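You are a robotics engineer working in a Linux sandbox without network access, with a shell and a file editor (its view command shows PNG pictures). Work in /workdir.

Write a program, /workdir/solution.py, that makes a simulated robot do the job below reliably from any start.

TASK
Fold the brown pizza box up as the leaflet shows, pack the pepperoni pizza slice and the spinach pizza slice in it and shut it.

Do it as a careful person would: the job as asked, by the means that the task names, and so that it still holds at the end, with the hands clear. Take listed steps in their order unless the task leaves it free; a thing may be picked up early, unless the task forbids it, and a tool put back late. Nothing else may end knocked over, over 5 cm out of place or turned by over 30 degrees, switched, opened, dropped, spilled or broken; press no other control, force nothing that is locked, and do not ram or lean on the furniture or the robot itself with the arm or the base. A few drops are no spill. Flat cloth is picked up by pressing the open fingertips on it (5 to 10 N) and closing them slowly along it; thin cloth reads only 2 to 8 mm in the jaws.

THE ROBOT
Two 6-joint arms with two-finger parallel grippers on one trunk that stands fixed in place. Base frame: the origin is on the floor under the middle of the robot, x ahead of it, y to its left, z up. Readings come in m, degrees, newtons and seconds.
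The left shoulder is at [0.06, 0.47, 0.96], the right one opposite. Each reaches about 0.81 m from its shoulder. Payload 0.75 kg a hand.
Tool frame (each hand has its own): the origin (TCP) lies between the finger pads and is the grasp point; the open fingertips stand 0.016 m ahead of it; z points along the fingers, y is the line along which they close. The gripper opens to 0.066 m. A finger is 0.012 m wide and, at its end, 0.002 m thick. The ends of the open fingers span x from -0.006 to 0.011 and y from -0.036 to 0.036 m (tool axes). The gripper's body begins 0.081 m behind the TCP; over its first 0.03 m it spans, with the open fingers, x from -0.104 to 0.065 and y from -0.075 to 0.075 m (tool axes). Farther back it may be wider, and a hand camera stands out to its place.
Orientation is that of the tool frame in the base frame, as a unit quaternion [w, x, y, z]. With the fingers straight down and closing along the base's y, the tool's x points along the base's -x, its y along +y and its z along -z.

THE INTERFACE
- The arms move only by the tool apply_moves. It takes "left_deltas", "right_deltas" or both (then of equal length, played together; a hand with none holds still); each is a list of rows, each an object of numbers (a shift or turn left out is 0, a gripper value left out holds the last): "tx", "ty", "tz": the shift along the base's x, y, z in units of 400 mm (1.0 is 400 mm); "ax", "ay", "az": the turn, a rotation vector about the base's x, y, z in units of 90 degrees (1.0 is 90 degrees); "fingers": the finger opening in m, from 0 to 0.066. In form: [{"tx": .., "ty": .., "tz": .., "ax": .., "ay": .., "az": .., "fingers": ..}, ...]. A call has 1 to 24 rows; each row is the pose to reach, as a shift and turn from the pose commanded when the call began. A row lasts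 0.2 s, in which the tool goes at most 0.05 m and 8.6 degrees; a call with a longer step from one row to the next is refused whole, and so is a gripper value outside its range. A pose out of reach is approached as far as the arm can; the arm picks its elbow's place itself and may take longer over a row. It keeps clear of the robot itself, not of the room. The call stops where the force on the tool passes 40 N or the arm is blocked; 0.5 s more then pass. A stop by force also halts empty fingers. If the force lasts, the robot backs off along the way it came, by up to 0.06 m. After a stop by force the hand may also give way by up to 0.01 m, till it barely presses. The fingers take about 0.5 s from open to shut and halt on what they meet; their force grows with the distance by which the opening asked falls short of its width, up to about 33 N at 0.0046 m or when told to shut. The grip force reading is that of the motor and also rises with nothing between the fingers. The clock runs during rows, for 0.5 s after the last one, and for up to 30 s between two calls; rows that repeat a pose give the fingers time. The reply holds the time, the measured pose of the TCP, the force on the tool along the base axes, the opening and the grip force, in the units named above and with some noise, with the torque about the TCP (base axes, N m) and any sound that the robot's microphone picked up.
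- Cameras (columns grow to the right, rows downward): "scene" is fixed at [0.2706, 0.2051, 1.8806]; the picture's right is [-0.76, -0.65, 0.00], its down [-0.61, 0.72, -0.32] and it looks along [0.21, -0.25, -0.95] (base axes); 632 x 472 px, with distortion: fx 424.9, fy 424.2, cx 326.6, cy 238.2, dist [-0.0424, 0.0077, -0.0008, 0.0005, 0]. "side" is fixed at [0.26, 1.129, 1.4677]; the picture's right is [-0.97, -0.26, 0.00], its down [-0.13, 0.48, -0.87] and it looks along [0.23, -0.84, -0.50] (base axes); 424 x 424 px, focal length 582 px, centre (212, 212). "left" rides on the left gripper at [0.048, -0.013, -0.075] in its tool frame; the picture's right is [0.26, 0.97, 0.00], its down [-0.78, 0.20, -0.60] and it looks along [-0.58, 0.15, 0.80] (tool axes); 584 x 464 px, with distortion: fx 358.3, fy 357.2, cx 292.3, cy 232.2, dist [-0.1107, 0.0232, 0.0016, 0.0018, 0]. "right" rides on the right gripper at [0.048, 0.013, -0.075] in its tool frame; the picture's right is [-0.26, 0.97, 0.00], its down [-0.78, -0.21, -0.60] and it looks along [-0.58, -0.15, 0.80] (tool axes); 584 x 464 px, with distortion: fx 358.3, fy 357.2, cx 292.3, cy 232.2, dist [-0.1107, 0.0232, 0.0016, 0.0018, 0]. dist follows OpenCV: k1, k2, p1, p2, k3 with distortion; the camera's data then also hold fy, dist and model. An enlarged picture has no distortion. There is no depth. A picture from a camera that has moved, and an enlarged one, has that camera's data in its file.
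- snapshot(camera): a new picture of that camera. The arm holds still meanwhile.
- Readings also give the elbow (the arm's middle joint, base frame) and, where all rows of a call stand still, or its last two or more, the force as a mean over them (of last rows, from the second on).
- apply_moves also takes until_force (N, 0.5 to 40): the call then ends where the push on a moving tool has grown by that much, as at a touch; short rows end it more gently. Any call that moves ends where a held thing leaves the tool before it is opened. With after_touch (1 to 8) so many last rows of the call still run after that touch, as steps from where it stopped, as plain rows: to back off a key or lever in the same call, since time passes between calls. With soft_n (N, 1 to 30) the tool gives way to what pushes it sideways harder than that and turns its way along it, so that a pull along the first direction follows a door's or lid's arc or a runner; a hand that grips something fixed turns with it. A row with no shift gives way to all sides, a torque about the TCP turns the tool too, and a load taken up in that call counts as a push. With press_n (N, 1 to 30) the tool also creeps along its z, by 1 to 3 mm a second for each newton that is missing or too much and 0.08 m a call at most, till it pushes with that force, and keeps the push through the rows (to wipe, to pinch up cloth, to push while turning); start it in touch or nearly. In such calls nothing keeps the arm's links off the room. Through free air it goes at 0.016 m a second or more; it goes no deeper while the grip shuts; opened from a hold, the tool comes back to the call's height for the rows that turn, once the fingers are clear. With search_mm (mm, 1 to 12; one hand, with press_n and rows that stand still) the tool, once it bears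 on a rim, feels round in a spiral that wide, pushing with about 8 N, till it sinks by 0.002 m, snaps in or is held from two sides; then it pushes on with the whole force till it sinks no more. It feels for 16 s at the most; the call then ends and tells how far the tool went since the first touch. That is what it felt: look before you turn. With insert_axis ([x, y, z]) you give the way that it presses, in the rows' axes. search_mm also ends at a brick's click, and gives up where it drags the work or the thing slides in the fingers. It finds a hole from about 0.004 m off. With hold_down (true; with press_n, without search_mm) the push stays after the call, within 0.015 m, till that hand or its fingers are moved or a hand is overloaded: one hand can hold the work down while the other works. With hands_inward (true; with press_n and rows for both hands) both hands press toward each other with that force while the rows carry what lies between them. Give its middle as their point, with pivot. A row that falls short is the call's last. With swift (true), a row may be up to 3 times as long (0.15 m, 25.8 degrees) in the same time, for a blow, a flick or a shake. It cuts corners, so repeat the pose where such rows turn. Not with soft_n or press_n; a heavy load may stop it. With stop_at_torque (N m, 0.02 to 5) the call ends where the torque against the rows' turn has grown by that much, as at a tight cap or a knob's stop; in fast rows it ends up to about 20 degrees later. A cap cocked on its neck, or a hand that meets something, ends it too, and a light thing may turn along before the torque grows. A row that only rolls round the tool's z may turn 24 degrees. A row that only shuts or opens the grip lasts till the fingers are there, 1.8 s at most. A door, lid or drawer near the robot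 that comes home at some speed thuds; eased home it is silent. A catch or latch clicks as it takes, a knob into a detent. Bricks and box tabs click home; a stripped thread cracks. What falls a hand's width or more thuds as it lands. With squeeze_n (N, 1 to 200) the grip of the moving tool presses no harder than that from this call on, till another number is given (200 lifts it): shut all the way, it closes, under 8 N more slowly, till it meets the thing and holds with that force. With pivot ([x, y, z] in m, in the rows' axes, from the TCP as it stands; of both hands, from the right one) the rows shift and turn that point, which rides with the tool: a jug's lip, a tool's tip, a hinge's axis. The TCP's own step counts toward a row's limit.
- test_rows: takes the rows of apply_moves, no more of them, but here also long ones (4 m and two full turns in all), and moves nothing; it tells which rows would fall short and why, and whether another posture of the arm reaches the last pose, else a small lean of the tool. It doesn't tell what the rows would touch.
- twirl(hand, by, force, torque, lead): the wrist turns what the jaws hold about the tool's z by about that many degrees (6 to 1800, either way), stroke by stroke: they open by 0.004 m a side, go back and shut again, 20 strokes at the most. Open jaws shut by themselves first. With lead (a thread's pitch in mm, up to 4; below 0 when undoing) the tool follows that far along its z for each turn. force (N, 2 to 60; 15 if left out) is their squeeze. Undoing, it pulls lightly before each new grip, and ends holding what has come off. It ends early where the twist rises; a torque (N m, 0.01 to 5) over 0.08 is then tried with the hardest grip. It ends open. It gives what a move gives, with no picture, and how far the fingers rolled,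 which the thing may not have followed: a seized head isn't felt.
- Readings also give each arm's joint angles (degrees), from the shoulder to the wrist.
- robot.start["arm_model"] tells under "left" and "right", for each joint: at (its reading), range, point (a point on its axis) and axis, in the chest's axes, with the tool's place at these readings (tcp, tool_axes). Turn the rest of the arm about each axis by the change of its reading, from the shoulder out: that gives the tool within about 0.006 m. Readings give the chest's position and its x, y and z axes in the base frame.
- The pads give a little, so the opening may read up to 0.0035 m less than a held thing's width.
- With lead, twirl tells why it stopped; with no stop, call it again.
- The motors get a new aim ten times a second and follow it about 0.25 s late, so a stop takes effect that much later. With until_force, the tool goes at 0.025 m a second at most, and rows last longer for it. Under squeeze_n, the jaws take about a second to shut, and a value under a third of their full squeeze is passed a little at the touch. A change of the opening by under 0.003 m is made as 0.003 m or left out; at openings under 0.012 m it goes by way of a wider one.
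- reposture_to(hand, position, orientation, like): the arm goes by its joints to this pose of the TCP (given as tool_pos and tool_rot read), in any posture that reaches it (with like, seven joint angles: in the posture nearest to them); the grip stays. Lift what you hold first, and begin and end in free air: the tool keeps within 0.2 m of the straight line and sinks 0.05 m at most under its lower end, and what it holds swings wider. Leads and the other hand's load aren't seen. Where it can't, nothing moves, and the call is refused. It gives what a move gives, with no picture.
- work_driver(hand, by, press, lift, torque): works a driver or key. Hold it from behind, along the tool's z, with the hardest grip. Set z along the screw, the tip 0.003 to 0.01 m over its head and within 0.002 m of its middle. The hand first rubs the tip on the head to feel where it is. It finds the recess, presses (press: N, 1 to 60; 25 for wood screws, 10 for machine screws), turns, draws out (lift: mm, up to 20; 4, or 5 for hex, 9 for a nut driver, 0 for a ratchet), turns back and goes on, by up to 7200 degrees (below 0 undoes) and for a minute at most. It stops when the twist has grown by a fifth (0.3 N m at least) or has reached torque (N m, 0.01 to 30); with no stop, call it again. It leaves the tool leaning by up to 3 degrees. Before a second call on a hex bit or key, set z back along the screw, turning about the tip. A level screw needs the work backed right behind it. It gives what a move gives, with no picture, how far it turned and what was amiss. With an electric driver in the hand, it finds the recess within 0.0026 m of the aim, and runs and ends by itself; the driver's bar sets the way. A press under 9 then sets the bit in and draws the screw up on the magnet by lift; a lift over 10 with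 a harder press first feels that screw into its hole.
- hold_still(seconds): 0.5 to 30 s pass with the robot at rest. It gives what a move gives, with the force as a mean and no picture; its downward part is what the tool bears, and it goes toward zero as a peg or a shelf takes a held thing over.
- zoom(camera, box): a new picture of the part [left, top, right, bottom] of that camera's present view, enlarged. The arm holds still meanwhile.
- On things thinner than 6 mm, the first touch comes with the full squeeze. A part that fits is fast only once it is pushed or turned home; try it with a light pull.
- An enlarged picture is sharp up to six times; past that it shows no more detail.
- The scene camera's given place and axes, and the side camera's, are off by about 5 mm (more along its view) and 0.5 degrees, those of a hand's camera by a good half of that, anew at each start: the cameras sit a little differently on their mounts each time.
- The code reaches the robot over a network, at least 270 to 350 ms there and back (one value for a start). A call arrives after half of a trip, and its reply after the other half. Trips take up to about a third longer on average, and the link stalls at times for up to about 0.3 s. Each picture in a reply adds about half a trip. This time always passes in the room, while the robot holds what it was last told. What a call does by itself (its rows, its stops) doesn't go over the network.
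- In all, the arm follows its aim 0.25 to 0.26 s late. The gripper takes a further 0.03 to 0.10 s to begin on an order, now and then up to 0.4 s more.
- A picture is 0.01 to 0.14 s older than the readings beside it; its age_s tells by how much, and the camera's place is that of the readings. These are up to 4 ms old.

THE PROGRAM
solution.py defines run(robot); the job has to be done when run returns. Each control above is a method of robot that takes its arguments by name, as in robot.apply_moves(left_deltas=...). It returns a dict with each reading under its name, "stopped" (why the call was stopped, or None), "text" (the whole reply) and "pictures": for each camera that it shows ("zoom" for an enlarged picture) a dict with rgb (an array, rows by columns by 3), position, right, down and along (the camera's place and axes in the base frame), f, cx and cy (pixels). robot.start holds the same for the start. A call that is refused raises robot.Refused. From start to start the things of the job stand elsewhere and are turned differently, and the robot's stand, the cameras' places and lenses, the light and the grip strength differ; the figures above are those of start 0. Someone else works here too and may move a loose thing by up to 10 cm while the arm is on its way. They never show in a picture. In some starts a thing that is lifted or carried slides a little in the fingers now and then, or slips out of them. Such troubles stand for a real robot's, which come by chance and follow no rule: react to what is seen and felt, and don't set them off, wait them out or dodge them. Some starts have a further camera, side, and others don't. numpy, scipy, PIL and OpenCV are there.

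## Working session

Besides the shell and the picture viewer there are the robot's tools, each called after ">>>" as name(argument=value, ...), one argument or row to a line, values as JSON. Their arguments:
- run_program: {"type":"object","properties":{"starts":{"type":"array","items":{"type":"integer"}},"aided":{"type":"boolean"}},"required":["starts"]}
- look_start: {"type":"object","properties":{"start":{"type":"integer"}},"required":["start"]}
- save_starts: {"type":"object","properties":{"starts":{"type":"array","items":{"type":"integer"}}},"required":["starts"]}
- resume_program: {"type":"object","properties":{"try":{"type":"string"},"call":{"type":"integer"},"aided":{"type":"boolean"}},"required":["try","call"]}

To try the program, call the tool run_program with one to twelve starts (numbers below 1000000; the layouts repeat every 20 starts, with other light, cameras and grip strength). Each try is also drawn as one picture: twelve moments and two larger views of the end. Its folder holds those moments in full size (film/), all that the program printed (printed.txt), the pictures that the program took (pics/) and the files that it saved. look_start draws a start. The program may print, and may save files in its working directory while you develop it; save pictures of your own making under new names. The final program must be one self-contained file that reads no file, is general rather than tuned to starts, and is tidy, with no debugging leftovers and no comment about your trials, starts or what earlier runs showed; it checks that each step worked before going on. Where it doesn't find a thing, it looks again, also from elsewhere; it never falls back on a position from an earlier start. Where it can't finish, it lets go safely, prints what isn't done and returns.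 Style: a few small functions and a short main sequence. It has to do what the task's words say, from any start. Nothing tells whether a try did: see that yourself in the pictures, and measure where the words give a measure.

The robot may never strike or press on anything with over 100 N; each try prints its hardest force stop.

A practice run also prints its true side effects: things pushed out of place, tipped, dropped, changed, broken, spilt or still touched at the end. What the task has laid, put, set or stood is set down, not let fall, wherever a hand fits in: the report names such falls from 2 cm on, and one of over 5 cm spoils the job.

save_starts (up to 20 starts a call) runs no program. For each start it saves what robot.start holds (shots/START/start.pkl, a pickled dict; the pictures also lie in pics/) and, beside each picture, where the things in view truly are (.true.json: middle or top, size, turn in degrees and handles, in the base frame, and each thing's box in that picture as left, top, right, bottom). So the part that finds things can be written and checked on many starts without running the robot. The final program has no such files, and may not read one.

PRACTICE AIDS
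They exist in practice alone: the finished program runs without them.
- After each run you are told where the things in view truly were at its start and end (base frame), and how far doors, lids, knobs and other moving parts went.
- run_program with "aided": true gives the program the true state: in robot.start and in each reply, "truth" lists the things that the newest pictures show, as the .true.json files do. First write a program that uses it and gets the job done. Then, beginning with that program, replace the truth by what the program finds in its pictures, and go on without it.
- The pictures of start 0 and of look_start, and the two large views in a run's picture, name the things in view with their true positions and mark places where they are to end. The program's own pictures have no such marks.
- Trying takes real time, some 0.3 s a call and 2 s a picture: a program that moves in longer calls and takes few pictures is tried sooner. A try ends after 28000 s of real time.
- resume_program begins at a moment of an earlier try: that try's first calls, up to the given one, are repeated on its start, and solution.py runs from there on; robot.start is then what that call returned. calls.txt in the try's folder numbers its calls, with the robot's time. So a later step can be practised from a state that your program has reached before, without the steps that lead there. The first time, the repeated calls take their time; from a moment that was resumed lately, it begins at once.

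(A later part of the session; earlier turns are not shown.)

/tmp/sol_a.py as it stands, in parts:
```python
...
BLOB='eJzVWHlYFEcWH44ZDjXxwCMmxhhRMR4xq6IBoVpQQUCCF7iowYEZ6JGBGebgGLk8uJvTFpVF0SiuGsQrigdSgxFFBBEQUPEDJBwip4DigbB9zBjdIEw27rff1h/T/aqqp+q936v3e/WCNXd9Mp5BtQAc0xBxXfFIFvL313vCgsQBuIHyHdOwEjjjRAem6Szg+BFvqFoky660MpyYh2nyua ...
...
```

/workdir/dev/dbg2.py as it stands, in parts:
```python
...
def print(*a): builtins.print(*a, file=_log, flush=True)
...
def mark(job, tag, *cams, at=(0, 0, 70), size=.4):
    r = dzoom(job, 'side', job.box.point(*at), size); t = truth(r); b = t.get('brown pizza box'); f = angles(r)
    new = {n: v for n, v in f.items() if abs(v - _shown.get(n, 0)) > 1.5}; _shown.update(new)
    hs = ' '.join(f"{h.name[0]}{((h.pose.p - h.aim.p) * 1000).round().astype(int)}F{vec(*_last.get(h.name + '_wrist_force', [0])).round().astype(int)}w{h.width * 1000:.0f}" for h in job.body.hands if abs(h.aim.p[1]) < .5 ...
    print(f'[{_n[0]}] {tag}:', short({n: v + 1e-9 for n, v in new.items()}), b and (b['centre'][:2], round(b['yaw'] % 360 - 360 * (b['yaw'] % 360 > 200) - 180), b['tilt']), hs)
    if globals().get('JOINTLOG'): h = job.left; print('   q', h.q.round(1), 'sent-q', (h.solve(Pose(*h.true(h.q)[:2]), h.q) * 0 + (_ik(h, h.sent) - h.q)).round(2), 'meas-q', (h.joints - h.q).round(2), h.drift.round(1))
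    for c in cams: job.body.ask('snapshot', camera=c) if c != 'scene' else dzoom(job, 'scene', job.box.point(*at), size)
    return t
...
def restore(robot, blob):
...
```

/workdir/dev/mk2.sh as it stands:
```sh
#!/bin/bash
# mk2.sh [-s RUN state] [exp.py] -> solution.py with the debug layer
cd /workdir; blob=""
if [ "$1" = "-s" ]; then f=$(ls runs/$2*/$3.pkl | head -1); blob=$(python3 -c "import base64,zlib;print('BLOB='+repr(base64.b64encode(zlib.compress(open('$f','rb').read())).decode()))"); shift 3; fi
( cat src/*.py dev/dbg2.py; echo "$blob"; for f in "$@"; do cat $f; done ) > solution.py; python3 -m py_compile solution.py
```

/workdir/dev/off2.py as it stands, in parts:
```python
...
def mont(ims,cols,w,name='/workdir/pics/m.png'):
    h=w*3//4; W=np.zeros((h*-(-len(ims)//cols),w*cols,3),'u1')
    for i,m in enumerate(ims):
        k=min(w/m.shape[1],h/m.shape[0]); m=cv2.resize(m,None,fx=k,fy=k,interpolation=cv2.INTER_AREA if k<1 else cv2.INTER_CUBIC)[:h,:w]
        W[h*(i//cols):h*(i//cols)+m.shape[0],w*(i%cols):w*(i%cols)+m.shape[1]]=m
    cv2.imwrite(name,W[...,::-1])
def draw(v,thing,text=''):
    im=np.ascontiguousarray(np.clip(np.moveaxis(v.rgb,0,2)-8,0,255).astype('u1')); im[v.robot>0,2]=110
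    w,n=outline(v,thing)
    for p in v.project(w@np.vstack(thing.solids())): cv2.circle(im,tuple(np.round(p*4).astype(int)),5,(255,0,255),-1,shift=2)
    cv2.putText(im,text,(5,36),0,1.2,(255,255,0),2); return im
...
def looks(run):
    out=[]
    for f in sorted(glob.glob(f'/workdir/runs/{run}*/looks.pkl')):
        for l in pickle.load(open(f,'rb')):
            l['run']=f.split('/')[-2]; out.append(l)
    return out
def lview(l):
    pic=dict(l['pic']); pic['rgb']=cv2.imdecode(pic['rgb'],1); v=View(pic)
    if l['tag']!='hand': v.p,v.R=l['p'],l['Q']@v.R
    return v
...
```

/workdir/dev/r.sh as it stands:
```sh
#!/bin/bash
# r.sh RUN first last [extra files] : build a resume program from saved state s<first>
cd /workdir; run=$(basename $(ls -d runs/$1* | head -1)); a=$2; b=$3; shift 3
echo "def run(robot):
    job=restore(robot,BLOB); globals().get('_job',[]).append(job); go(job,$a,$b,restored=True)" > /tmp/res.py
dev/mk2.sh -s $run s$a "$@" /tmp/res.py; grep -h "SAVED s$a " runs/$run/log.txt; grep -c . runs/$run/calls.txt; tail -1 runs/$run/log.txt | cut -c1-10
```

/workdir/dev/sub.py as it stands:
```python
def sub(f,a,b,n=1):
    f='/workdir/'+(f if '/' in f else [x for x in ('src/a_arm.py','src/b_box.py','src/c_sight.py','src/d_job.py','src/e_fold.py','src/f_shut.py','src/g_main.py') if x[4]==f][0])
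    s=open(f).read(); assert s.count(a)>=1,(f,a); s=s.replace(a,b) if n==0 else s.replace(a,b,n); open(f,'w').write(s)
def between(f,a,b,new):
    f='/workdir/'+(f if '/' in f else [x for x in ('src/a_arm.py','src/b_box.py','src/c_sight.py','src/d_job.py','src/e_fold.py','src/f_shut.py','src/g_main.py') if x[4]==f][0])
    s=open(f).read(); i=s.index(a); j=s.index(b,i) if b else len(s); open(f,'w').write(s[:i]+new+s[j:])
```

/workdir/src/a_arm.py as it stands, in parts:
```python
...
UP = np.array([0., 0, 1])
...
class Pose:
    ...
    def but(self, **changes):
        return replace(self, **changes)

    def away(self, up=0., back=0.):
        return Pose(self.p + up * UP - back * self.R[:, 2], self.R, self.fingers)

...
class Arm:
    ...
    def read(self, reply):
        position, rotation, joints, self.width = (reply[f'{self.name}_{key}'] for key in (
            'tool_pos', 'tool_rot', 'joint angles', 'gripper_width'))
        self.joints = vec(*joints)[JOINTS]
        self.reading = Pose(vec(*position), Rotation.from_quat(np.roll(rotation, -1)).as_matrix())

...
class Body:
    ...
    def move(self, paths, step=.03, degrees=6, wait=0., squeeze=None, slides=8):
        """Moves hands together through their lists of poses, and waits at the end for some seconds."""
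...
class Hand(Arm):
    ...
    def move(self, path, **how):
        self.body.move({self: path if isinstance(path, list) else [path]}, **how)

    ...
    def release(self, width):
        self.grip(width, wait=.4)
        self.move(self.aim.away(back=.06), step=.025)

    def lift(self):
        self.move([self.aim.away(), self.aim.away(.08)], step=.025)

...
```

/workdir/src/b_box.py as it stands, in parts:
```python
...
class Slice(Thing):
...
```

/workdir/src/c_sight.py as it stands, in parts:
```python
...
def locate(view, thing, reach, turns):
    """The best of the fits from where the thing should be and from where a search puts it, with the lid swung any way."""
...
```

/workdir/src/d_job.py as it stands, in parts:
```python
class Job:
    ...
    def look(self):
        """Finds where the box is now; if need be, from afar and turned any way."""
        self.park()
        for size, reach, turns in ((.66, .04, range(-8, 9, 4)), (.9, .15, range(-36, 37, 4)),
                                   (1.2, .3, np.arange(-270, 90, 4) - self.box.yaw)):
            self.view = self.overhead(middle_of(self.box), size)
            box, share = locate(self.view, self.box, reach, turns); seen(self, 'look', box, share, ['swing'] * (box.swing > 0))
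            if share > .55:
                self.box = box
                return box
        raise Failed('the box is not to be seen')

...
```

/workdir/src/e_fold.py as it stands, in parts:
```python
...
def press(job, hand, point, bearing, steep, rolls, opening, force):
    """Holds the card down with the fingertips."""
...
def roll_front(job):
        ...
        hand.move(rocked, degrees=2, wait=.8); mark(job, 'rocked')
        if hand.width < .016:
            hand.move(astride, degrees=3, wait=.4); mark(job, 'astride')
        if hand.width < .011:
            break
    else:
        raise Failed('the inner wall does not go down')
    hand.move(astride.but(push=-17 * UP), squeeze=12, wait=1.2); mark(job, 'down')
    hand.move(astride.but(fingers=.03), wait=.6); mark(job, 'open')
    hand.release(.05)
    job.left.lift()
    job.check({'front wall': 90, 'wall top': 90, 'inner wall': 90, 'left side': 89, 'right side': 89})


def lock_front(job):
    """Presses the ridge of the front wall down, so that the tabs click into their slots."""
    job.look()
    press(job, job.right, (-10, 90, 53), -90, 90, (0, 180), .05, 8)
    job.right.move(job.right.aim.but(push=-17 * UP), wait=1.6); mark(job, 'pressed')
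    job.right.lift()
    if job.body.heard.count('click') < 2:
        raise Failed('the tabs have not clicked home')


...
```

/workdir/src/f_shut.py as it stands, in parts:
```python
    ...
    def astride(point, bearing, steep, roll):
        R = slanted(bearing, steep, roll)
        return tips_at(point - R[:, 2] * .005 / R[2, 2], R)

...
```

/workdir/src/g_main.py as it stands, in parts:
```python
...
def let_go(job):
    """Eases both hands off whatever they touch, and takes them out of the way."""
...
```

```bash
cd /workdir; sed -i "s/\['swing'\] \* (box.swing > 0)/['swing'] if box.swing else []/" src/d_job.py; sed -n '/== 7/,/MISS/p' runs/078_start26/log.txt | cut -c1-200; for d in runs/07[678]*; do echo "$d $(grep -E 'rolled|pinched|rocked|astride|down:|open:|pressed|HEARD' $d/log.txt | sed -E 's/\(\[[^)]*\)//; s/l\[[^]]*\]F\[[^]]*\]w45//; s/\[[0-9]+\] //; s/(ls|rs|lfe|rfe|lbe|rbe|fw)=[0-9]+ //g' | tr -s ' ' | tr '\n' '|' | cut -c1-560)"; done
```

```text
== 7 roll_front
[337]   look (0.401,0.077,-187) 0.95 d=[ 0.9 -7.9] -1.4 
[340]   confirm (0.401,0.077,-187) 0.93 d=[ 0.7 -8. ] -1.3 
[346] risen: fw=81 iw=3 wt=59 ([0.4, 0.084], -186, 0) l[ 0  0 -2]F[-2  1 16]w45 r[ 3 -3  1]F[ -7 -10   3]w66
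[367] rolled [ 1.9 -1.4 -3.2]: fw=89 iw=57 lfe=90 ls=90 rs=90 wt=98 ([0.4, 0.084], -186, 0) l[ 0 -1 -2]F[-2  1 16]w45 r[ 3 -2 -1]F[-2  0  5]w28
[370] pinched: iw=72 wt=90 ([0.399, 0.082], -187, 0) l[-1 -2 -2]F[-1  0 14]w45 r[1 4 4]F[-2  0  4]w19
[372] rocked: iw=110 ls=88 rs=88 wt=62 ([0.398, 0.081], -187, 0) l[-2 -3 -1]F[-1 -1 14]w45 r[0 0 0]F[13 16 -8]w14
[374] astride: fw=90 iw=107 wt=73 ([0.398, 0.081], -187, 0) l[-2 -3 -2]F[-1  0 15]w45 r[-1 -2  2]F[-6 -8  6]w8
HEARD 375 ['heard: click, click']
[376] down: iw=99 wt=82 ([0.398, 0.081], -187, 0) l[-2 -3 -2]F[-1  0 16]w45 r[-1 -2 -9]F[ 6  9 17]w9
STOP 377 stopped in row 2 (right hand): the force on the tool passed its limit at 40 N (the readings are from after the stop); the commanded pose is now the measured one
TEXT 377 ['stops so far: 1, the hardest at 40 N']
roll_front: a move was stopped: stopped in row 2 (right hand): the force on the tool passed its limit at 40 N (the readings are from after the stop); the commanded pose is now the measured one
[378] MISS:  ([0.398, 0.081], -187, 0) l[-2 -3 -1]F[-1  1  4]w45 r[ -4  -6 -16]F[5 6 2]w24
runs/076_start16 rolled [ 0.5 -3.2 -1.5]: iw=52 wt=98 r[-3 2 -1]F[-10 -10 5]w26|pinched: iw=69 wt=92 r[-3 6 3]F[-11 -13 4]w19|rocked: iw=107 wt=66 r[-4 4 -2]F[13 17 -9]w14|astride: wt=73 r[-4 0 1]F[-14 -18 5]w8|HEARD 384 ['heard: click, click']|down: iw=99 wt=81 r[ -5 0 -12]F[ 4 9 13]w9|open: r[-3 0 -9]F[-6 -7 -2]w30|pressed: iw=89 wt=90 r[-2 1 -3]F[ 2 3 25]w50|
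runs/076_start19 rolled [ 0.9 -2.7 -1.2]: iw=53 wt=97 r[ 3 -1 2]F[ -9 -10 6]w28|pinched: iw=67 wt=94 r[3 4 4]F[-3 -3 4]w19|rocked: iw=108 wt=65 r[2 2 0]F[13 16 -8]w14|astride: iw=110 wt=69 r[0 0 2]F[-12 -15 5]w10|HEARD 353 ['heard: click, click']|down: iw=99 wt=82 r[-1 -1 -9]F[ 8 11 15]w9|open: r[ -2 -2 -12]F[-2 -3 -3]w30|pressed: iw=90 wt=89 r[-1 -1 -3]F[ 4 4 26]w50|
runs/076_start3 rolled [ 2. -0.6 -2.1]: iw=50 wt=97 r[0 2 1]F[-10 -10 5]w29|pinched: iw=69 wt=92 r[0 4 4]F[ -7 -12 4]w19|rocked: iw=109 wt=70 r[-1 1 -1]F[12 16 -8]w14|astride: wt=72 r[-1 -1 2]F[-12 -18 8]w8|HEARD 383 ['heard: click, click']|down: iw=98 wt=82 r[ -3 -2 -14]F[ 2 4 12]w9|open: r[ -3 -5 -14]F[ 0 -1 -3]w30|pressed: iw=90 wt=89 r[-1 0 -2]F[ 0 -1 26]w50|
runs/076_start4 
runs/076_start9 
runs/077_start22 rolled [ 1.6 -1.1 -3.2]: iw=52 wt=97 r[-2 1 -1]F[-10 -10 5]w28|pinched: iw=67 wt=94 r[-2 5 3]F[-8 -8 3]w20|rocked: iw=109 wt=63 r[-3 3 -2]F[12 17 -8]w14|astride: wt=72 r[-2 0 1]F[-11 -17 6]w8|HEARD 336 ['heard: click, click']|down: iw=100 wt=81 r[-3 -1 -8]F[-2 -1 17]w9|open: r[ -4 -2 -15]F[ 7 10 -4]w30|pressed: iw=93 wt=86 r[-2 -1 -3]F[-4 -6 24]w50|
runs/077_start25 rolled [ 3.4 -2.1 -2.6]: iw=54 wt=97 r[ 2 -1 -1]F[-10 -8 3]w28|pinched: iw=68 wt=93 r[1 4 3]F[-7 -9 3]w19|rocked: iw=109 wt=63 r[ 0 1 -1]F[13 16 -9]w14|astride: wt=69 r[-1 -1 1]F[-13 -17 6]w10|HEARD 373 ['heard: click, click']|down: iw=99 wt=82 r[-1 -2 -8]F[ 8 9 16]w9|open: r[ -4 -4 -13]F[ 0 0 -3]w30|pressed: iw=90 wt=89 r[-1 -1 -3]F[ 0 0 25]w50|
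runs/077_start26 
runs/077_start27 
runs/077_start28 rolled [ 0.8 -3.5 -1.6]: iw=53 wt=98 r[ 3 -1 0]F[-10 -9 5]w26|pinched: iw=71 wt=91 r[1 3 4]F[-10 -13 3]w19|rocked: iw=108 wt=64 r[ 0 1 -1]F[13 16 -8]w14|astride: iw=106 wt=74 r[ 0 -2 1]F[-15 -18 6]w8|HEARD 338 ['heard: click, click']|down: iw=99 wt=82 r[ -1 -2 -13]F[-2 -1 13]w9|open: r[ 0 -4 -12]F[-2 -5 -3]w30|pressed: iw=91 wt=89 r[-2 1 -2]F[ 5 6 28]w50|
runs/077_start30 
runs/078_start26 rolled [ 1.9 -1.4 -3.2]: iw=57 wt=98 r[ 3 -2 -1]F[-2 0 5]w28|pinched: iw=72 wt=90 r[1 4 4]F[-2 0 4]w19|rocked: iw=110 wt=62 r[0 0 0]F[13 16 -8]w14|astride: iw=107 wt=73 r[-1 -2 2]F[-6 -8 6]w8|HEARD 375 ['heard: click, click']|down: iw=99 wt=82 r[-1 -2 -9]F[ 6 9 17]w9|
runs/078_start27 rolled [ 1.6 -2.1 -2. ]: iw=51 wt=97 r[-1 1 1]F[-9 -9 0]w28|pinched: iw=61 r[ 3 4 14]F[6 8 8]w17|rocked: iw=64 r[ 2 2 10]F[ 9 11 -6]w14|astride: r[ 5 3 15]F[-10 -17 6]w14|pinched: iw=69 wt=90 r[ 5 5 17]F[6 8 9]w15|rocked: iw=73 r[ 4 3 13]F[ 9 12 -6]w13|astride: r[ 5 3 17]F[-11 -16 7]w13|pinched: wt=89 r[ 4 6 18]F[-11 -16 6]w14|rocked: iw=111 wt=56 r[ 4 4 13]F[ 8 9 -3]w12|HEARD 399 ['heard: click, click']|astride: iw=101 wt=80 r[ 3 3 15]F[-11 -19 6]w9|down: r[0 2 1]F[ 2 3 12]w9|open: r[-2 -1 -5]F[ 1 2 -6]w30|pressed: iw=90 wt=90 r[-1 1 -2]F[-2 -2 26]w50|
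runs/078_start30 rolled [ 1.5 -0.5 -3.9]: iw=50 wt=98 r[-2 2 -1]F[-10 -10 6]w28|pinched: iw=67 wt=93 r[-2 5 3]F[-10 -13 3]w20|rocked: iw=109 wt=63 r[-2 3 -1]F[12 16 -8]w14|astride: iw=107 wt=73 r[-3 0 1]F[-13 -17 6]w8|HEARD 367 ['heard: click, click']|down: iw=100 wt=80 r[-3 0 -7]F[ 5 9 17]w9|open: r[ -3 -3 -12]F[ 3 5 -2]w30|pressed: iw=89 wt=90 r[-1 1 -3]F[10 12 26]w50|
runs/078_start31 rolled [ 1.7 -2.7 -2.4]: iw=54 wt=98 r[ 2 -2 0]F[-8 -8 6]w29|pinched: iw=70 wt=91 r[2 4 4]F[-3 -5 3]w19|rocked: iw=109 wt=64 r[ 0 1 -1]F[10 16 -8]w14|astride: iw=107 wt=74 r[ 0 -1 2]F[-11 -16 6]w8|HEARD 386 ['heard: click, click']|down: iw=99 wt=82 r[ -1 -2 -10]F[ 2 1 16]w9|open: r[ -1 -3 -11]F[ 2 4 -3]w30|pressed: iw=89 wt=90 r[-1 1 -1]F[ 0 1 26]w50|
runs/078_start32 rolled [ 2.1 -2.7 -1.5]: iw=57 wt=97 r[ 2 -2 -2]F[0 4 4]w28|pinched: iw=69 wt=92 r[2 4 4]F[ -8 -10 3]w19|rocked: iw=109 wt=63 r[ 0 1 -1]F[12 15 -7]w14|astride: wt=72 r[ 0 -2 1]F[-11 -16 7]w8|HEARD 350 ['heard: click, click']|down: iw=99 wt=82 r[-1 -2 -9]F[ 0 2 18]w9|open: r[ 0 -2 -12]F[ 7 10 -4]w30|pressed: iw=90 wt=89 r[-2 1 -1]F[ 2 3 28]w50|
runs/078_start33 rolled [ 1.1 -3.3 -1.5]: iw=50 wt=99 r[-2 1 0]F[-10 -6 4]w26|pinched: iw=63 wt=96 r[-1 5 4]F[6 9 8]w20|rocked: iw=108 wt=64 r[-2 2 -1]F[10 15 -8]w14|astride: wt=73 r[-2 0 1]F[-13 -16 6]w8|HEARD 347 ['heard: click, click']|down: iw=99 wt=82 r[-3 -1 -9]F[-2 -1 14]w9|open: r[ -2 -1 -11]F[-4 -5 -3]w30|pressed: iw=90 wt=89 r[-2 0 -3]F[ 2 2 25]w50|
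runs/078_start34 rolled [ 1.5 -2.9 -2.7]: iw=55 wt=98 r[-1 -1 -1]F[-10 -9 5]w27|pinched: iw=70 wt=91 r[-2 4 4]F[ -9 -11 4]w19|rocked: iw=107 wt=65 r[-2 2 -1]F[11 17 -8]w14|astride: wt=72 r[-2 -1 1]F[-12 -17 6]w8|HEARD 385 ['heard: click, click']|down: iw=100 wt=81 r[ -3 -1 -11]F[ 5 9 14]w9|open: r[ -2 -3 -12]F[-2 -2 -4]w30|pressed: iw=89 wt=90 r[-2 2 -2]F[ 8 12 28]w50|
runs/078_start35 rolled [ 2. -4.8 -1.7]: iw=61 wt=98 r[ 2 -2 0]F[-10 -7 6]w28|pinched: iw=68 wt=93 r[0 6 5]F[-2 -1 5]w19|rocked: iw=112 wt=60 r[-2 3 1]F[10 13 -8]w14|astride: iw=109 wt=71 r[-2 1 3]F[-13 -14 6]w9|HEARD 375 ['heard: click, click']|down: iw=99 wt=81 r[-2 1 -8]F[ 5 9 16]w9|open: r[ -4 -2 -14]F[10 12 -4]w30|pressed: iw=96 r[-2 0 -2]F[ 7 10 27]w50|
```

```bash
cd /workdir; python3 - <<'E'
exec(open('/workdir/dev/sub.py').read())
sub('e','''    hand.move(astride.but(fingers=.03), wait=.6); mark(job, 'open')
    hand.release(.05)
''','''    hand.move(hand.pose, wait=.4); mark(job, 'open')
    hand.release(.04)
''')
sub('e',"(-10, 90, 53), -90, 90, (0, 180)","(-10, 91, 53), -90, 99, (0, 180)")
E
dev/r.sh 078_start35 7 15; dev/r.sh 078_start35 7 15 | head -1
```

```text
SAVED s7 at call 337
420
[417] up: 
SAVED s7 at call 337
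```

>>> resume_program(
  try="078_start35",
  call=337,
  aided=true,
)

```text
start 35: the program ran to its end; ended at 1299 s after 275 calls; force stops 0; side effects: none; picture: runs/079_start35/film.png
truly, at the start (base frame, m): brown pizza box middle [0.477, 0.23, 0.741], turned 169.0 degrees; pepperoni pizza slice middle [0.5, -0.28, 0.763], turned -104.0 degrees; brown pizza box inside top [0.476, 0.228, 0.743], turned 169.0 degrees; spinach pizza slice middle [0.63, -0.319, 0.763], turned -111.0 degrees; brown pizza box lid flap middle [0.41, -0.111, 0.741], turned to 0.0 degrees (shut 90.0, open 0.0); brown pizza box right lid wing middle [0.327, 0.015, 0.741], turned to 0.0 degrees (shut 90.0, open 0.0); brown pizza box lid middle [0.431, -0.002, 0.741], turned to 0.0 degrees (shut 90.0, open 0.0); brown pizza box right side middle [0.363, 0.252, 0.741], turned to 0.0 degrees (shut 90.0, open 0.0); brown pizza box right back ear middle [0.34, 0.134, 0.741], turned to 0.0 degrees (shut 90.0, open 0.0); brown pizza box back wall middle [0.453, 0.111, 0.741], turned to -0.0 degrees (shut 90.0, open 0.0); brown pizza box left lid wing middle [0.534, -0.026, 0.741], turned to 0.0 degrees (shut 90.0, open 0.0); brown pizza box right front ear middle [0.387, 0.372, 0.741], turned to -0.0 degrees (shut 90.0, open 0.0); brown pizza box front wall middle [0.5, 0.348, 0.741], turned to -0.0 degrees (shut 90.0, open 0.0); brown pizza box wall top middle [0.505, 0.375, 0.741], turned to -0.0 degrees (shut 90.0, open 0.0); brown pizza box left side middle [0.59, 0.207, 0.741], turned to 0.0 degrees (shut 90.0, open 0.0); brown pizza box left back ear middle [0.567, 0.089, 0.741], turned to 0.0 degrees (shut 90.0, open 0.0)
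truly, at the end (base frame, m): brown pizza box middle [0.429, 0.024, 0.741], turned 22.0 degrees; pepperoni pizza slice middle [0.41, 0.062, 0.754], turned -68.0 degrees; brown pizza box inside top [0.428, 0.026, 0.743], turned 22.0 degrees; spinach pizza slice middle [0.431, -0.005, 0.754], turned -68.0 degrees
truly, parts that move: brown pizza box lid flap turns from 90 (shut) to 0 (open) degrees: 0 at the start, -12.4 to 119.5 on the way, 90.9 at the end; brown pizza box right lid wing turns from 90 (shut) to 0 (open) degrees: 0 at the start, 0 to 112.1 on the way, 87.6 at the end; brown pizza box lid turns from 90 (shut) to 0 (open) degrees: 0 at the start, -1.1 to 89.4 on the way, 89.4 at the end; brown pizza box right side turns from 90 (shut) to 0 (open) degrees: 0 at the start, 0 to 140.4 on the way, 89.1 at the end; brown pizza box right back ear turns from 90 (shut) to 0 (open) degrees: 0 at the start, -12.3 to 159.5 on the way, 90.7 at the end; brown pizza box back wall turns from 90 (shut) to 0 (open) degrees: -0 at the start, -1.1 to 90.5 on the way, 90.5 at the end; brown pizza box left lid wing turns from 90 (shut) to 0 (open) degrees: 0 at the start, 0 to 111.6 on the way, 87.6 at the end; brown pizza box right front ear turns from 90 (shut) to 0 (open) degrees: -0 at the start, -12.3 to 157.8 on the way, 89.6 at the end
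```

```bash
cd /workdir; grep -v -E "confirm|SAVED|look" runs/079*/log.txt | cut -c1-170
```

```text
== 7 roll_front
TEXT 3 ["left joints allow a turn about the tool's z of: [270.0, -70.0]"]
TEXT 7 ["right joints allow a turn about the tool's z of: [160.0, -180.0]"]
[10] risen: fw=83 iw=2 lbe=89 lfe=89 ls=82 rbe=90 rfe=89 rs=83 wt=51 ([0.406, 0.084], -187, 0) l[ 0  1 -1]F[ 0  0 14]w45 r[ 4 -3  1]F[-8 -9  2]w65
[29] rolled [ 2.1 -3.8 -2.1]: fw=89 iw=59 ls=90 rs=90 wt=97 ([0.406, 0.084], -187, 0) l[-1  0 -1]F[ 1  1 14]w45 r[0 0 0]F[-11  -6   5]w28
[32] pinched: iw=67 wt=94 ([0.404, 0.081], -187, 0) l[-2 -1 -1]F[ 1 -2 13]w45 r[-1  6  4]F[-3 -2  3]w20
[34] rocked: iw=111 ls=88 rs=88 wt=61 ([0.403, 0.08], -187, 0) l[-3 -3 -1]F[ 1 -2 14]w45 r[-3  3  0]F[12 16 -9]w14
[36] astride: iw=109 wt=72 ([0.403, 0.08], -187, 0) l[-4 -3 -1]F[ 3 -3 15]w45 r[-2  1  2]F[-12 -14   5]w8
HEARD 37 ['heard: click, click']
[38] down: iw=99 wt=81 ([0.403, 0.08], -187, 0) l[-4 -3 -1]F[ 3 -3 15]w45 r[-3  0 -8]F[ 6 11 15]w9
[40] open:  ([0.403, 0.08], -187, 0) l[-4 -3 -1]F[ 2 -2 15]w45 r[0 0 0]F[-12 -14   6]w9
      check -0.252
== 8 lock_front
[55] pressed:  ([0.403, 0.08], -187, 0) r[-2  1 -2]F[ 9 12 28]w50
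lock_front: the right hand does not reach [ 0.41 -0.02  0.89]
[56] MISS: iw=98 ([0.403, 0.08], -187, 0) r[-2  1 -2]F[ 9 12 28]w50
[67] pressed:  ([0.401, 0.079], -187, 0) r[-2  0 -2]F[ 3  5 28]w49
== 9 raise_back
[91] up: l=43 rfe=90 ([0.408, 0.088], -181, 2) l[1 0 1]F[-4  8  0]w66 r[-1 -1  0]F[-2 -2 21]w60
== 10 crease_wing left
[103] bent: bw=49 f=-12 lw=112 l=17 ([0.409, 0.088], -181, 0) l[-2  1  0]F[-10   6   2]w2 r[-1  0  0]F[-1 -1 20]w60
      check -0.139
== 11 crease_wing right
[118] bent: f=-3 lw=64 rw=112 ([0.41, 0.089], -182, 1) l[-1 -1  0]F[10 -3 -3]w2 r[ 0 -1 -1]F[-1 -2 19]w59
      check -0.146
== 12 crease_flap
[133] bent: bw=38 f=116 l=27 rw=65 ([0.41, 0.089], -182, 0) l[ 0 -1  0]F[-4  7  6]w2 r[ 0  0 -1]F[-1  0 19]w60
      check -0.11
== 13 pack pepperoni
[154]   pepperoni (0.500,-0.274,-13) 0.88 d=[-0.   5.7] 0.7 
[157]   hand (0.508,-0.283,-14) 0.46 d=[ 8.4 -2.8] -0.2 
[163] put: l=19 ([0.425, 0.004], -161, 0) r[-2  0 -1]F[-2 -4  3]w44
[169]   pepperoni (0.414,0.036,21) 0.93 d=[ 5.8 -5.1] -0.2 
== 14 pack spinach
[171]   pepperoni (0.414,0.036,21) 0.93 d=[ 5.8 -5.1] -0.1 
[171]   spinach (0.630,-0.312,-21) 0.75 d=[-1.4  7. ] -0.4 
[174]   hand (0.636,-0.323,-21) 0.46 d=[ 4.9 -4.2] -0.2 
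STOP 177 stopped in row 5 (right hand): the held thing left the tool; the commanded pose is now the measured one
pack: a move was stopped: stopped in row 5 (right hand): the held thing left the tool; the commanded pose is now the measured one
[179] MISS: f=67 ([0.425, 0.004], -161, 0) r[4 1 7]F[ 2  0 -2]w0
[186]   pepperoni (0.414,0.036,21) 0.93 d=[ 5.7 -5.1] -0.1 
[186]   spinach (0.623,-0.311,-21) 0.75 d=[-5.   8.8] -0.3 
[189]   hand (0.634,-0.324,-22) 0.46 d=[ 6.  -3.9] -0.6 
[195] put:  ([0.425, 0.004], -161, 0) r[-3  1 -1]F[0 1 2]w46
[201]   pepperoni (0.414,0.036,21) 0.93 d=[ 5.8 -5.2] -0.1 
[201]   spinach (0.429,-0.030,21) 0.91 d=[ 2.4 -3.6] -0.3 
== 15 shut
[220] swung: l=32 ([0.424, 0.037], -160, 0) l[0 0 1]F[-11   4   1]w0 r[-1  0 -1]F[ 2  2 20]w60
[225] beside: bw=87 ([0.423, 0.037], -160, 0) l[ 0 -1  1]F[-13   6   3]w0 r[-1  0  1]F[ 7 18 -1]w66
[231] clasped [-3.7 -1.4 -0. ]: lw=94 l=56 rw=102 ([0.422, 0.035], -155, 0) l[-3 -2  0]F[-9  8  2]w0 r[1 2 3]F[ 5 10 -4]w66
[233] unclasped: lw=87 rw=86 ([0.418, 0.032], -154, 0) l[1 1 0]F[-17   8   3]w0 r[1 1 3]F[ 9 10 -3]w66
[241] round: bw=91 l=64 ([0.422, 0.027], -154, 0) l[ 2 -1  1]F[-4  3  4]w60 r[-1  0  0]F[-11  -8   0]w66
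[264] home: f=91 lbe=91 l=89 ([0.429, 0.024], -158, 0) l[1 0 0]F[-1  0  0]w60 r[ 2 -2  1]F[-10  -9   5]w55
      check -0.222
[274] end:  ([0.429, 0.024], -158, 0) 
```

```bash
cd /workdir; cat > dev/x1.py <<'E'
def run(robot):
    job=restore(robot,BLOB); job.look()
    for Y,steep,roll in ((94,90,0),(91,90,0),(88,90,0),(85,90,0),(94,90,180),(91,90,180),(88,90,180),(85,90,180),(91,80,180),(88,80,180)):
        try:
            press(job, job.right, (-10, Y, 53), -90, steep, [roll], .05, 8)
            job.right.move(job.right.aim.but(push=-17 * UP), wait=1.6); _shown.clear(); t=mark(job, f'pressed {Y} {steep} {roll}', at=(0,93,50), size=.12)
            job.right.lift(); _shown.clear(); mark(job,'   lifted')
        except Failed as e: print(Y,steep,roll,e); let_go(job)
E
grep "SAVED s8" runs/079*/log.txt; head -3 runs/079_start35/calls.txt; dev/mk2.sh -s 079_start35 s8 dev/x1.py; grep -n "" runs/079_start35/calls.txt | sed -n '380,388p' | cut -c1-120
```

```text
SAVED s8 at call 48
1 2.5 s reposture_to
2 5.4 s reposture_to
3 5.8 s zoom
380:380 787.3 s apply_moves
381:381 788.7 s apply_moves
382:382 791.7 s reposture_to
383:383 793.2 s apply_moves
384:384 796.0 s reposture_to
385:385 796.4 s zoom
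386:386 798.5 s zoom
387:387 802.1 s reposture_to
388:388 803.8 s apply_moves
```

>>> resume_program(
  try="079_start35",
  call=385,
  aided=true,
)

```text
start 35: the program ran to its end; ended at 930 s after 81 calls; force stops 0; side effects: none; picture: runs/080_start35/film.png
truly, at the start (base frame, m): brown pizza box middle [0.477, 0.23, 0.741], turned 169.0 degrees; pepperoni pizza slice middle [0.5, -0.28, 0.763], turned -104.0 degrees; brown pizza box inside top [0.476, 0.228, 0.743], turned 169.0 degrees; spinach pizza slice middle [0.63, -0.319, 0.763], turned -111.0 degrees; brown pizza box lid flap middle [0.41, -0.111, 0.741], turned to 0.0 degrees (shut 90.0, open 0.0); brown pizza box right lid wing middle [0.327, 0.015, 0.741], turned to 0.0 degrees (shut 90.0, open 0.0); brown pizza box lid middle [0.431, -0.002, 0.741], turned to 0.0 degrees (shut 90.0, open 0.0); brown pizza box right side middle [0.363, 0.252, 0.741], turned to 0.0 degrees (shut 90.0, open 0.0); brown pizza box right back ear middle [0.34, 0.134, 0.741], turned to 0.0 degrees (shut 90.0, open 0.0); brown pizza box back wall middle [0.453, 0.111, 0.741], turned to -0.0 degrees (shut 90.0, open 0.0); brown pizza box left lid wing middle [0.534, -0.026, 0.741], turned to 0.0 degrees (shut 90.0, open 0.0); brown pizza box right front ear middle [0.387, 0.372, 0.741], turned to -0.0 degrees (shut 90.0, open 0.0); brown pizza box front wall middle [0.5, 0.348, 0.741], turned to -0.0 degrees (shut 90.0, open 0.0); brown pizza box wall top middle [0.505, 0.375, 0.741], turned to -0.0 degrees (shut 90.0, open 0.0); brown pizza box left side middle [0.59, 0.207, 0.741], turned to 0.0 degrees (shut 90.0, open 0.0); brown pizza box left back ear middle [0.567, 0.089,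 0.741], turned to 0.0 degrees (shut 90.0, open 0.0)
truly, at the end (base frame, m): brown pizza box middle [0.402, 0.079, 0.742], turned -7.0 degrees; pepperoni pizza slice middle [0.5, -0.28, 0.763], turned -104.0 degrees; brown pizza box inside top [0.402, 0.081, 0.743], turned -7.0 degrees; spinach pizza slice middle [0.63, -0.319, 0.763], turned -111.0 degrees; brown pizza box wall top middle [0.391, -0.014, 0.789], turned to 92.6 degrees (shut 90.0, open 0.0); brown pizza box front wall middle [0.39, -0.017, 0.766], turned to 89.4 degrees (shut 90.0, open 0.0); brown pizza box inner wall middle [0.391, -0.01, 0.766], turned to 86.5 degrees (shut 90.0, open 0.0); brown pizza box right front ear middle [0.453, -0.021, 0.766], turned to 89.6 degrees (shut 90.0, open 0.0); brown pizza box left front ear middle [0.329, -0.006, 0.766], turned to 89.6 degrees (shut 90.0, open 0.0); brown pizza box right side middle [0.493, 0.068, 0.766], turned to 89.5 degrees (shut 90.0, open 0.0); brown pizza box left side middle [0.311, 0.09, 0.766], turned to 89.5 degrees (shut 90.0, open 0.0); brown pizza box right back ear middle [0.477, 0.164, 0.766], turned to 89.6 degrees (shut 90.0, open 0.0); brown pizza box left back ear middle [0.349, 0.18, 0.766], turned to 88.8 degrees (shut 90.0, open 0.0); brown pizza box back wall middle [0.416, 0.199, 0.742], turned to -0.1 degrees (shut 90.0, open 0.0); serving board middle [0.565, -0.299, 0.746], turned -107.0 degrees; brown pizza box lid middle [0.43, 0.314, 0.741], turned to 0.1 degrees (shut 90.0, open 0.0)
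truly, parts that move: brown pizza box lid flap turns from 90 (shut) to 0 (open) degrees: 0 at the start, 0 to 0.2 on the way, 0.2 at the end; brown pizza box right lid wing turns from 90 (shut) to 0 (open) degrees: 0 at the start, 0 to 0.5 on the way, 0.5 at the end; brown pizza box lid turns from 90 (shut) to 0 (open) degrees: 0 at the start, -0.7 to 0.1 on the way, 0.1 at the end; brown pizza box right side turns from 90 (shut) to 0 (open) degrees: 0 at the start, 0 to 90 on the way, 89.5 at the end; brown pizza box right back ear turns from 90 (shut) to 0 (open) degrees: 0 at the start, 0 to 89.7 on the way, 89.6 at the end; brown pizza box back wall turns from 90 (shut) to 0 (open) degrees: -0 at the start, -1.7 to 0.2 on the way, -0.1 at the end; brown pizza box left lid wing turns from 90 (shut) to 0 (open) degrees: 0 at the start, 0 to 0.4 on the way, 0.3 at the end; brown pizza box right front ear turns from 90 (shut) to 0 (open) degrees: -0 at the start, -0 to 99.6 on the way, 89.6 at the end
```

```bash
cd /workdir; grep -v -E "confirm|SAVED|TEXT" runs/080*/log.txt | sed -E 's/(ls|rs|lfe|rfe|lbe|rbe|fw)=[0-9]+ //g' | cut -c1-170; ls runs/080*/pics | head -20
```

```text
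[1]   look (0.408,0.073,-186) 0.85 d=[ 5.5 -6.8] 0.5 
[7] pressed 94 90 0: iw=98 wt=81 ([0.403, 0.08], -187, 0) r[-2  1 -3]F[ 6  7 27]w50
[9]    lifted: iw=98 wt=81 ([0.403, 0.08], -187, 0) r[-2  2  0]F[ 2  4 -5]w50
[15] pressed 91 90 0: iw=98 wt=81 ([0.403, 0.08], -187, 1) r[-1 -2 -3]F[-7 -8 24]w50
[17]    lifted: iw=98 wt=81 ([0.403, 0.08], -187, 0) r[0 0 0]F[ 3  4 -5]w50
[23] pressed 88 90 0: iw=96 wt=83 ([0.403, 0.08], -187, 0) r[ 1 -1 -2]F[ 1  1 27]w50
[25]    lifted: iw=96 wt=83 ([0.403, 0.08], -187, 0) r[ 1 -1  0]F[ 4  2 -6]w50
[31] pressed 85 90 0: iw=89 wt=90 ([0.403, 0.08], -187, 0) r[ 0 -2 -3]F[-4 -6 25]w50
[33]    lifted: iw=89 wt=90 ([0.403, 0.08], -187, 0) r[ 1 -1  2]F[ 1  1 -4]w50
[39] pressed 94 90 180: iw=89 wt=90 ([0.403, 0.08], -187, 0) r[-1 -1 -3]F[ 2  2 28]w50
[41]    lifted: iw=89 wt=90 ([0.403, 0.08], -187, 0) r[0 0 1]F[ 2  2 -5]w50
[47] pressed 91 90 180: iw=89 wt=91 ([0.402, 0.08], -187, 0) r[ 0 -1 -3]F[-4 -6 25]w50
[49]    lifted: iw=89 wt=91 ([0.402, 0.079], -187, 0) r[0 0 0]F[ 2  3 -6]w50
[55] pressed 88 90 180: iw=88 wt=91 ([0.402, 0.079], -187, 0) r[ 0 -1 -3]F[-4 -6 24]w50
[57]    lifted: iw=88 wt=91 ([0.402, 0.079], -187, 0) r[0 1 0]F[ 3  4 -5]w50
[63] pressed 85 90 180: iw=87 wt=92 ([0.402, 0.079], -187, 0) r[ 0 -1 -3]F[ 7  8 26]w50
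[65]    lifted: iw=87 wt=93 ([0.402, 0.079], -187, 0) r[-1  1  0]F[ 2  4 -5]w50
[71] pressed 91 80 180: iw=87 wt=93 ([0.402, 0.079], -187, 0) r[-1 -1 -3]F[ 7  8 27]w50
[73]    lifted: iw=87 wt=93 ([0.402, 0.079], -187, 0) r[2 0 1]F[ 2  3 -5]w50
[79] pressed 88 80 180: iw=87 wt=93 ([0.402, 0.079], -187, 0) r[-2 -1 -3]F[ 6  7 26]w50
[81]    lifted: iw=87 wt=93 ([0.402, 0.079], -187, 0) r[1 1 1]F[ 2  2 -6]w50
438_zoom.json
438_zoom.png
439_zoom.json
439_zoom.png
443_zoom.json
443_zoom.png
446_zoom.json
446_zoom.png
448_zoom.json
448_zoom.png
451_zoom.json
451_zoom.png
454_zoom.json
454_zoom.png
456_zoom.json
456_zoom.png
459_zoom.json
459_zoom.png
462_zoom.json
462_zoom.png
```

```bash
cd /workdir; python3 - <<'E'
exec(open('/workdir/dev/sub.py').read())
between('e','def lock_front','    if job.body.heard','''def lock_front(job):
    """Presses the ridge of the front wall down, by its middle and by its inner edge, till the tabs are home in their slots."""
    for Y in (90, 85):
        job.look()
        press(job, job.right, (-10, Y, 53), -90, 90, (0, 180), .05, 17)
        job.right.move(job.right.aim, wait=1.2); mark(job, 'pressed')
        job.right.lift()
''')
sub('a','self.aim.away(.08)], step=.025)','self.aim.away(.07)], step=.025)')
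E
cat > /tmp/e1.py <<'E'
exec(open('/workdir/dev/off2.py').read())
ims=[]
for l in looks('077')+looks('079'):
    if l['tag']=='hand':
        v=lview(l); a=dict(l['after']); p=Slice(**a)
        r,s=locate(v,p,.03,range(-8,9,4)); ims.append(draw(v,r,f"{l['run'][-2:]} {l['share']:.2f} {s:.2f}"))
mont(ims,3,460)
E
python3 /tmp/e1.py
```

```text
(no output)
```

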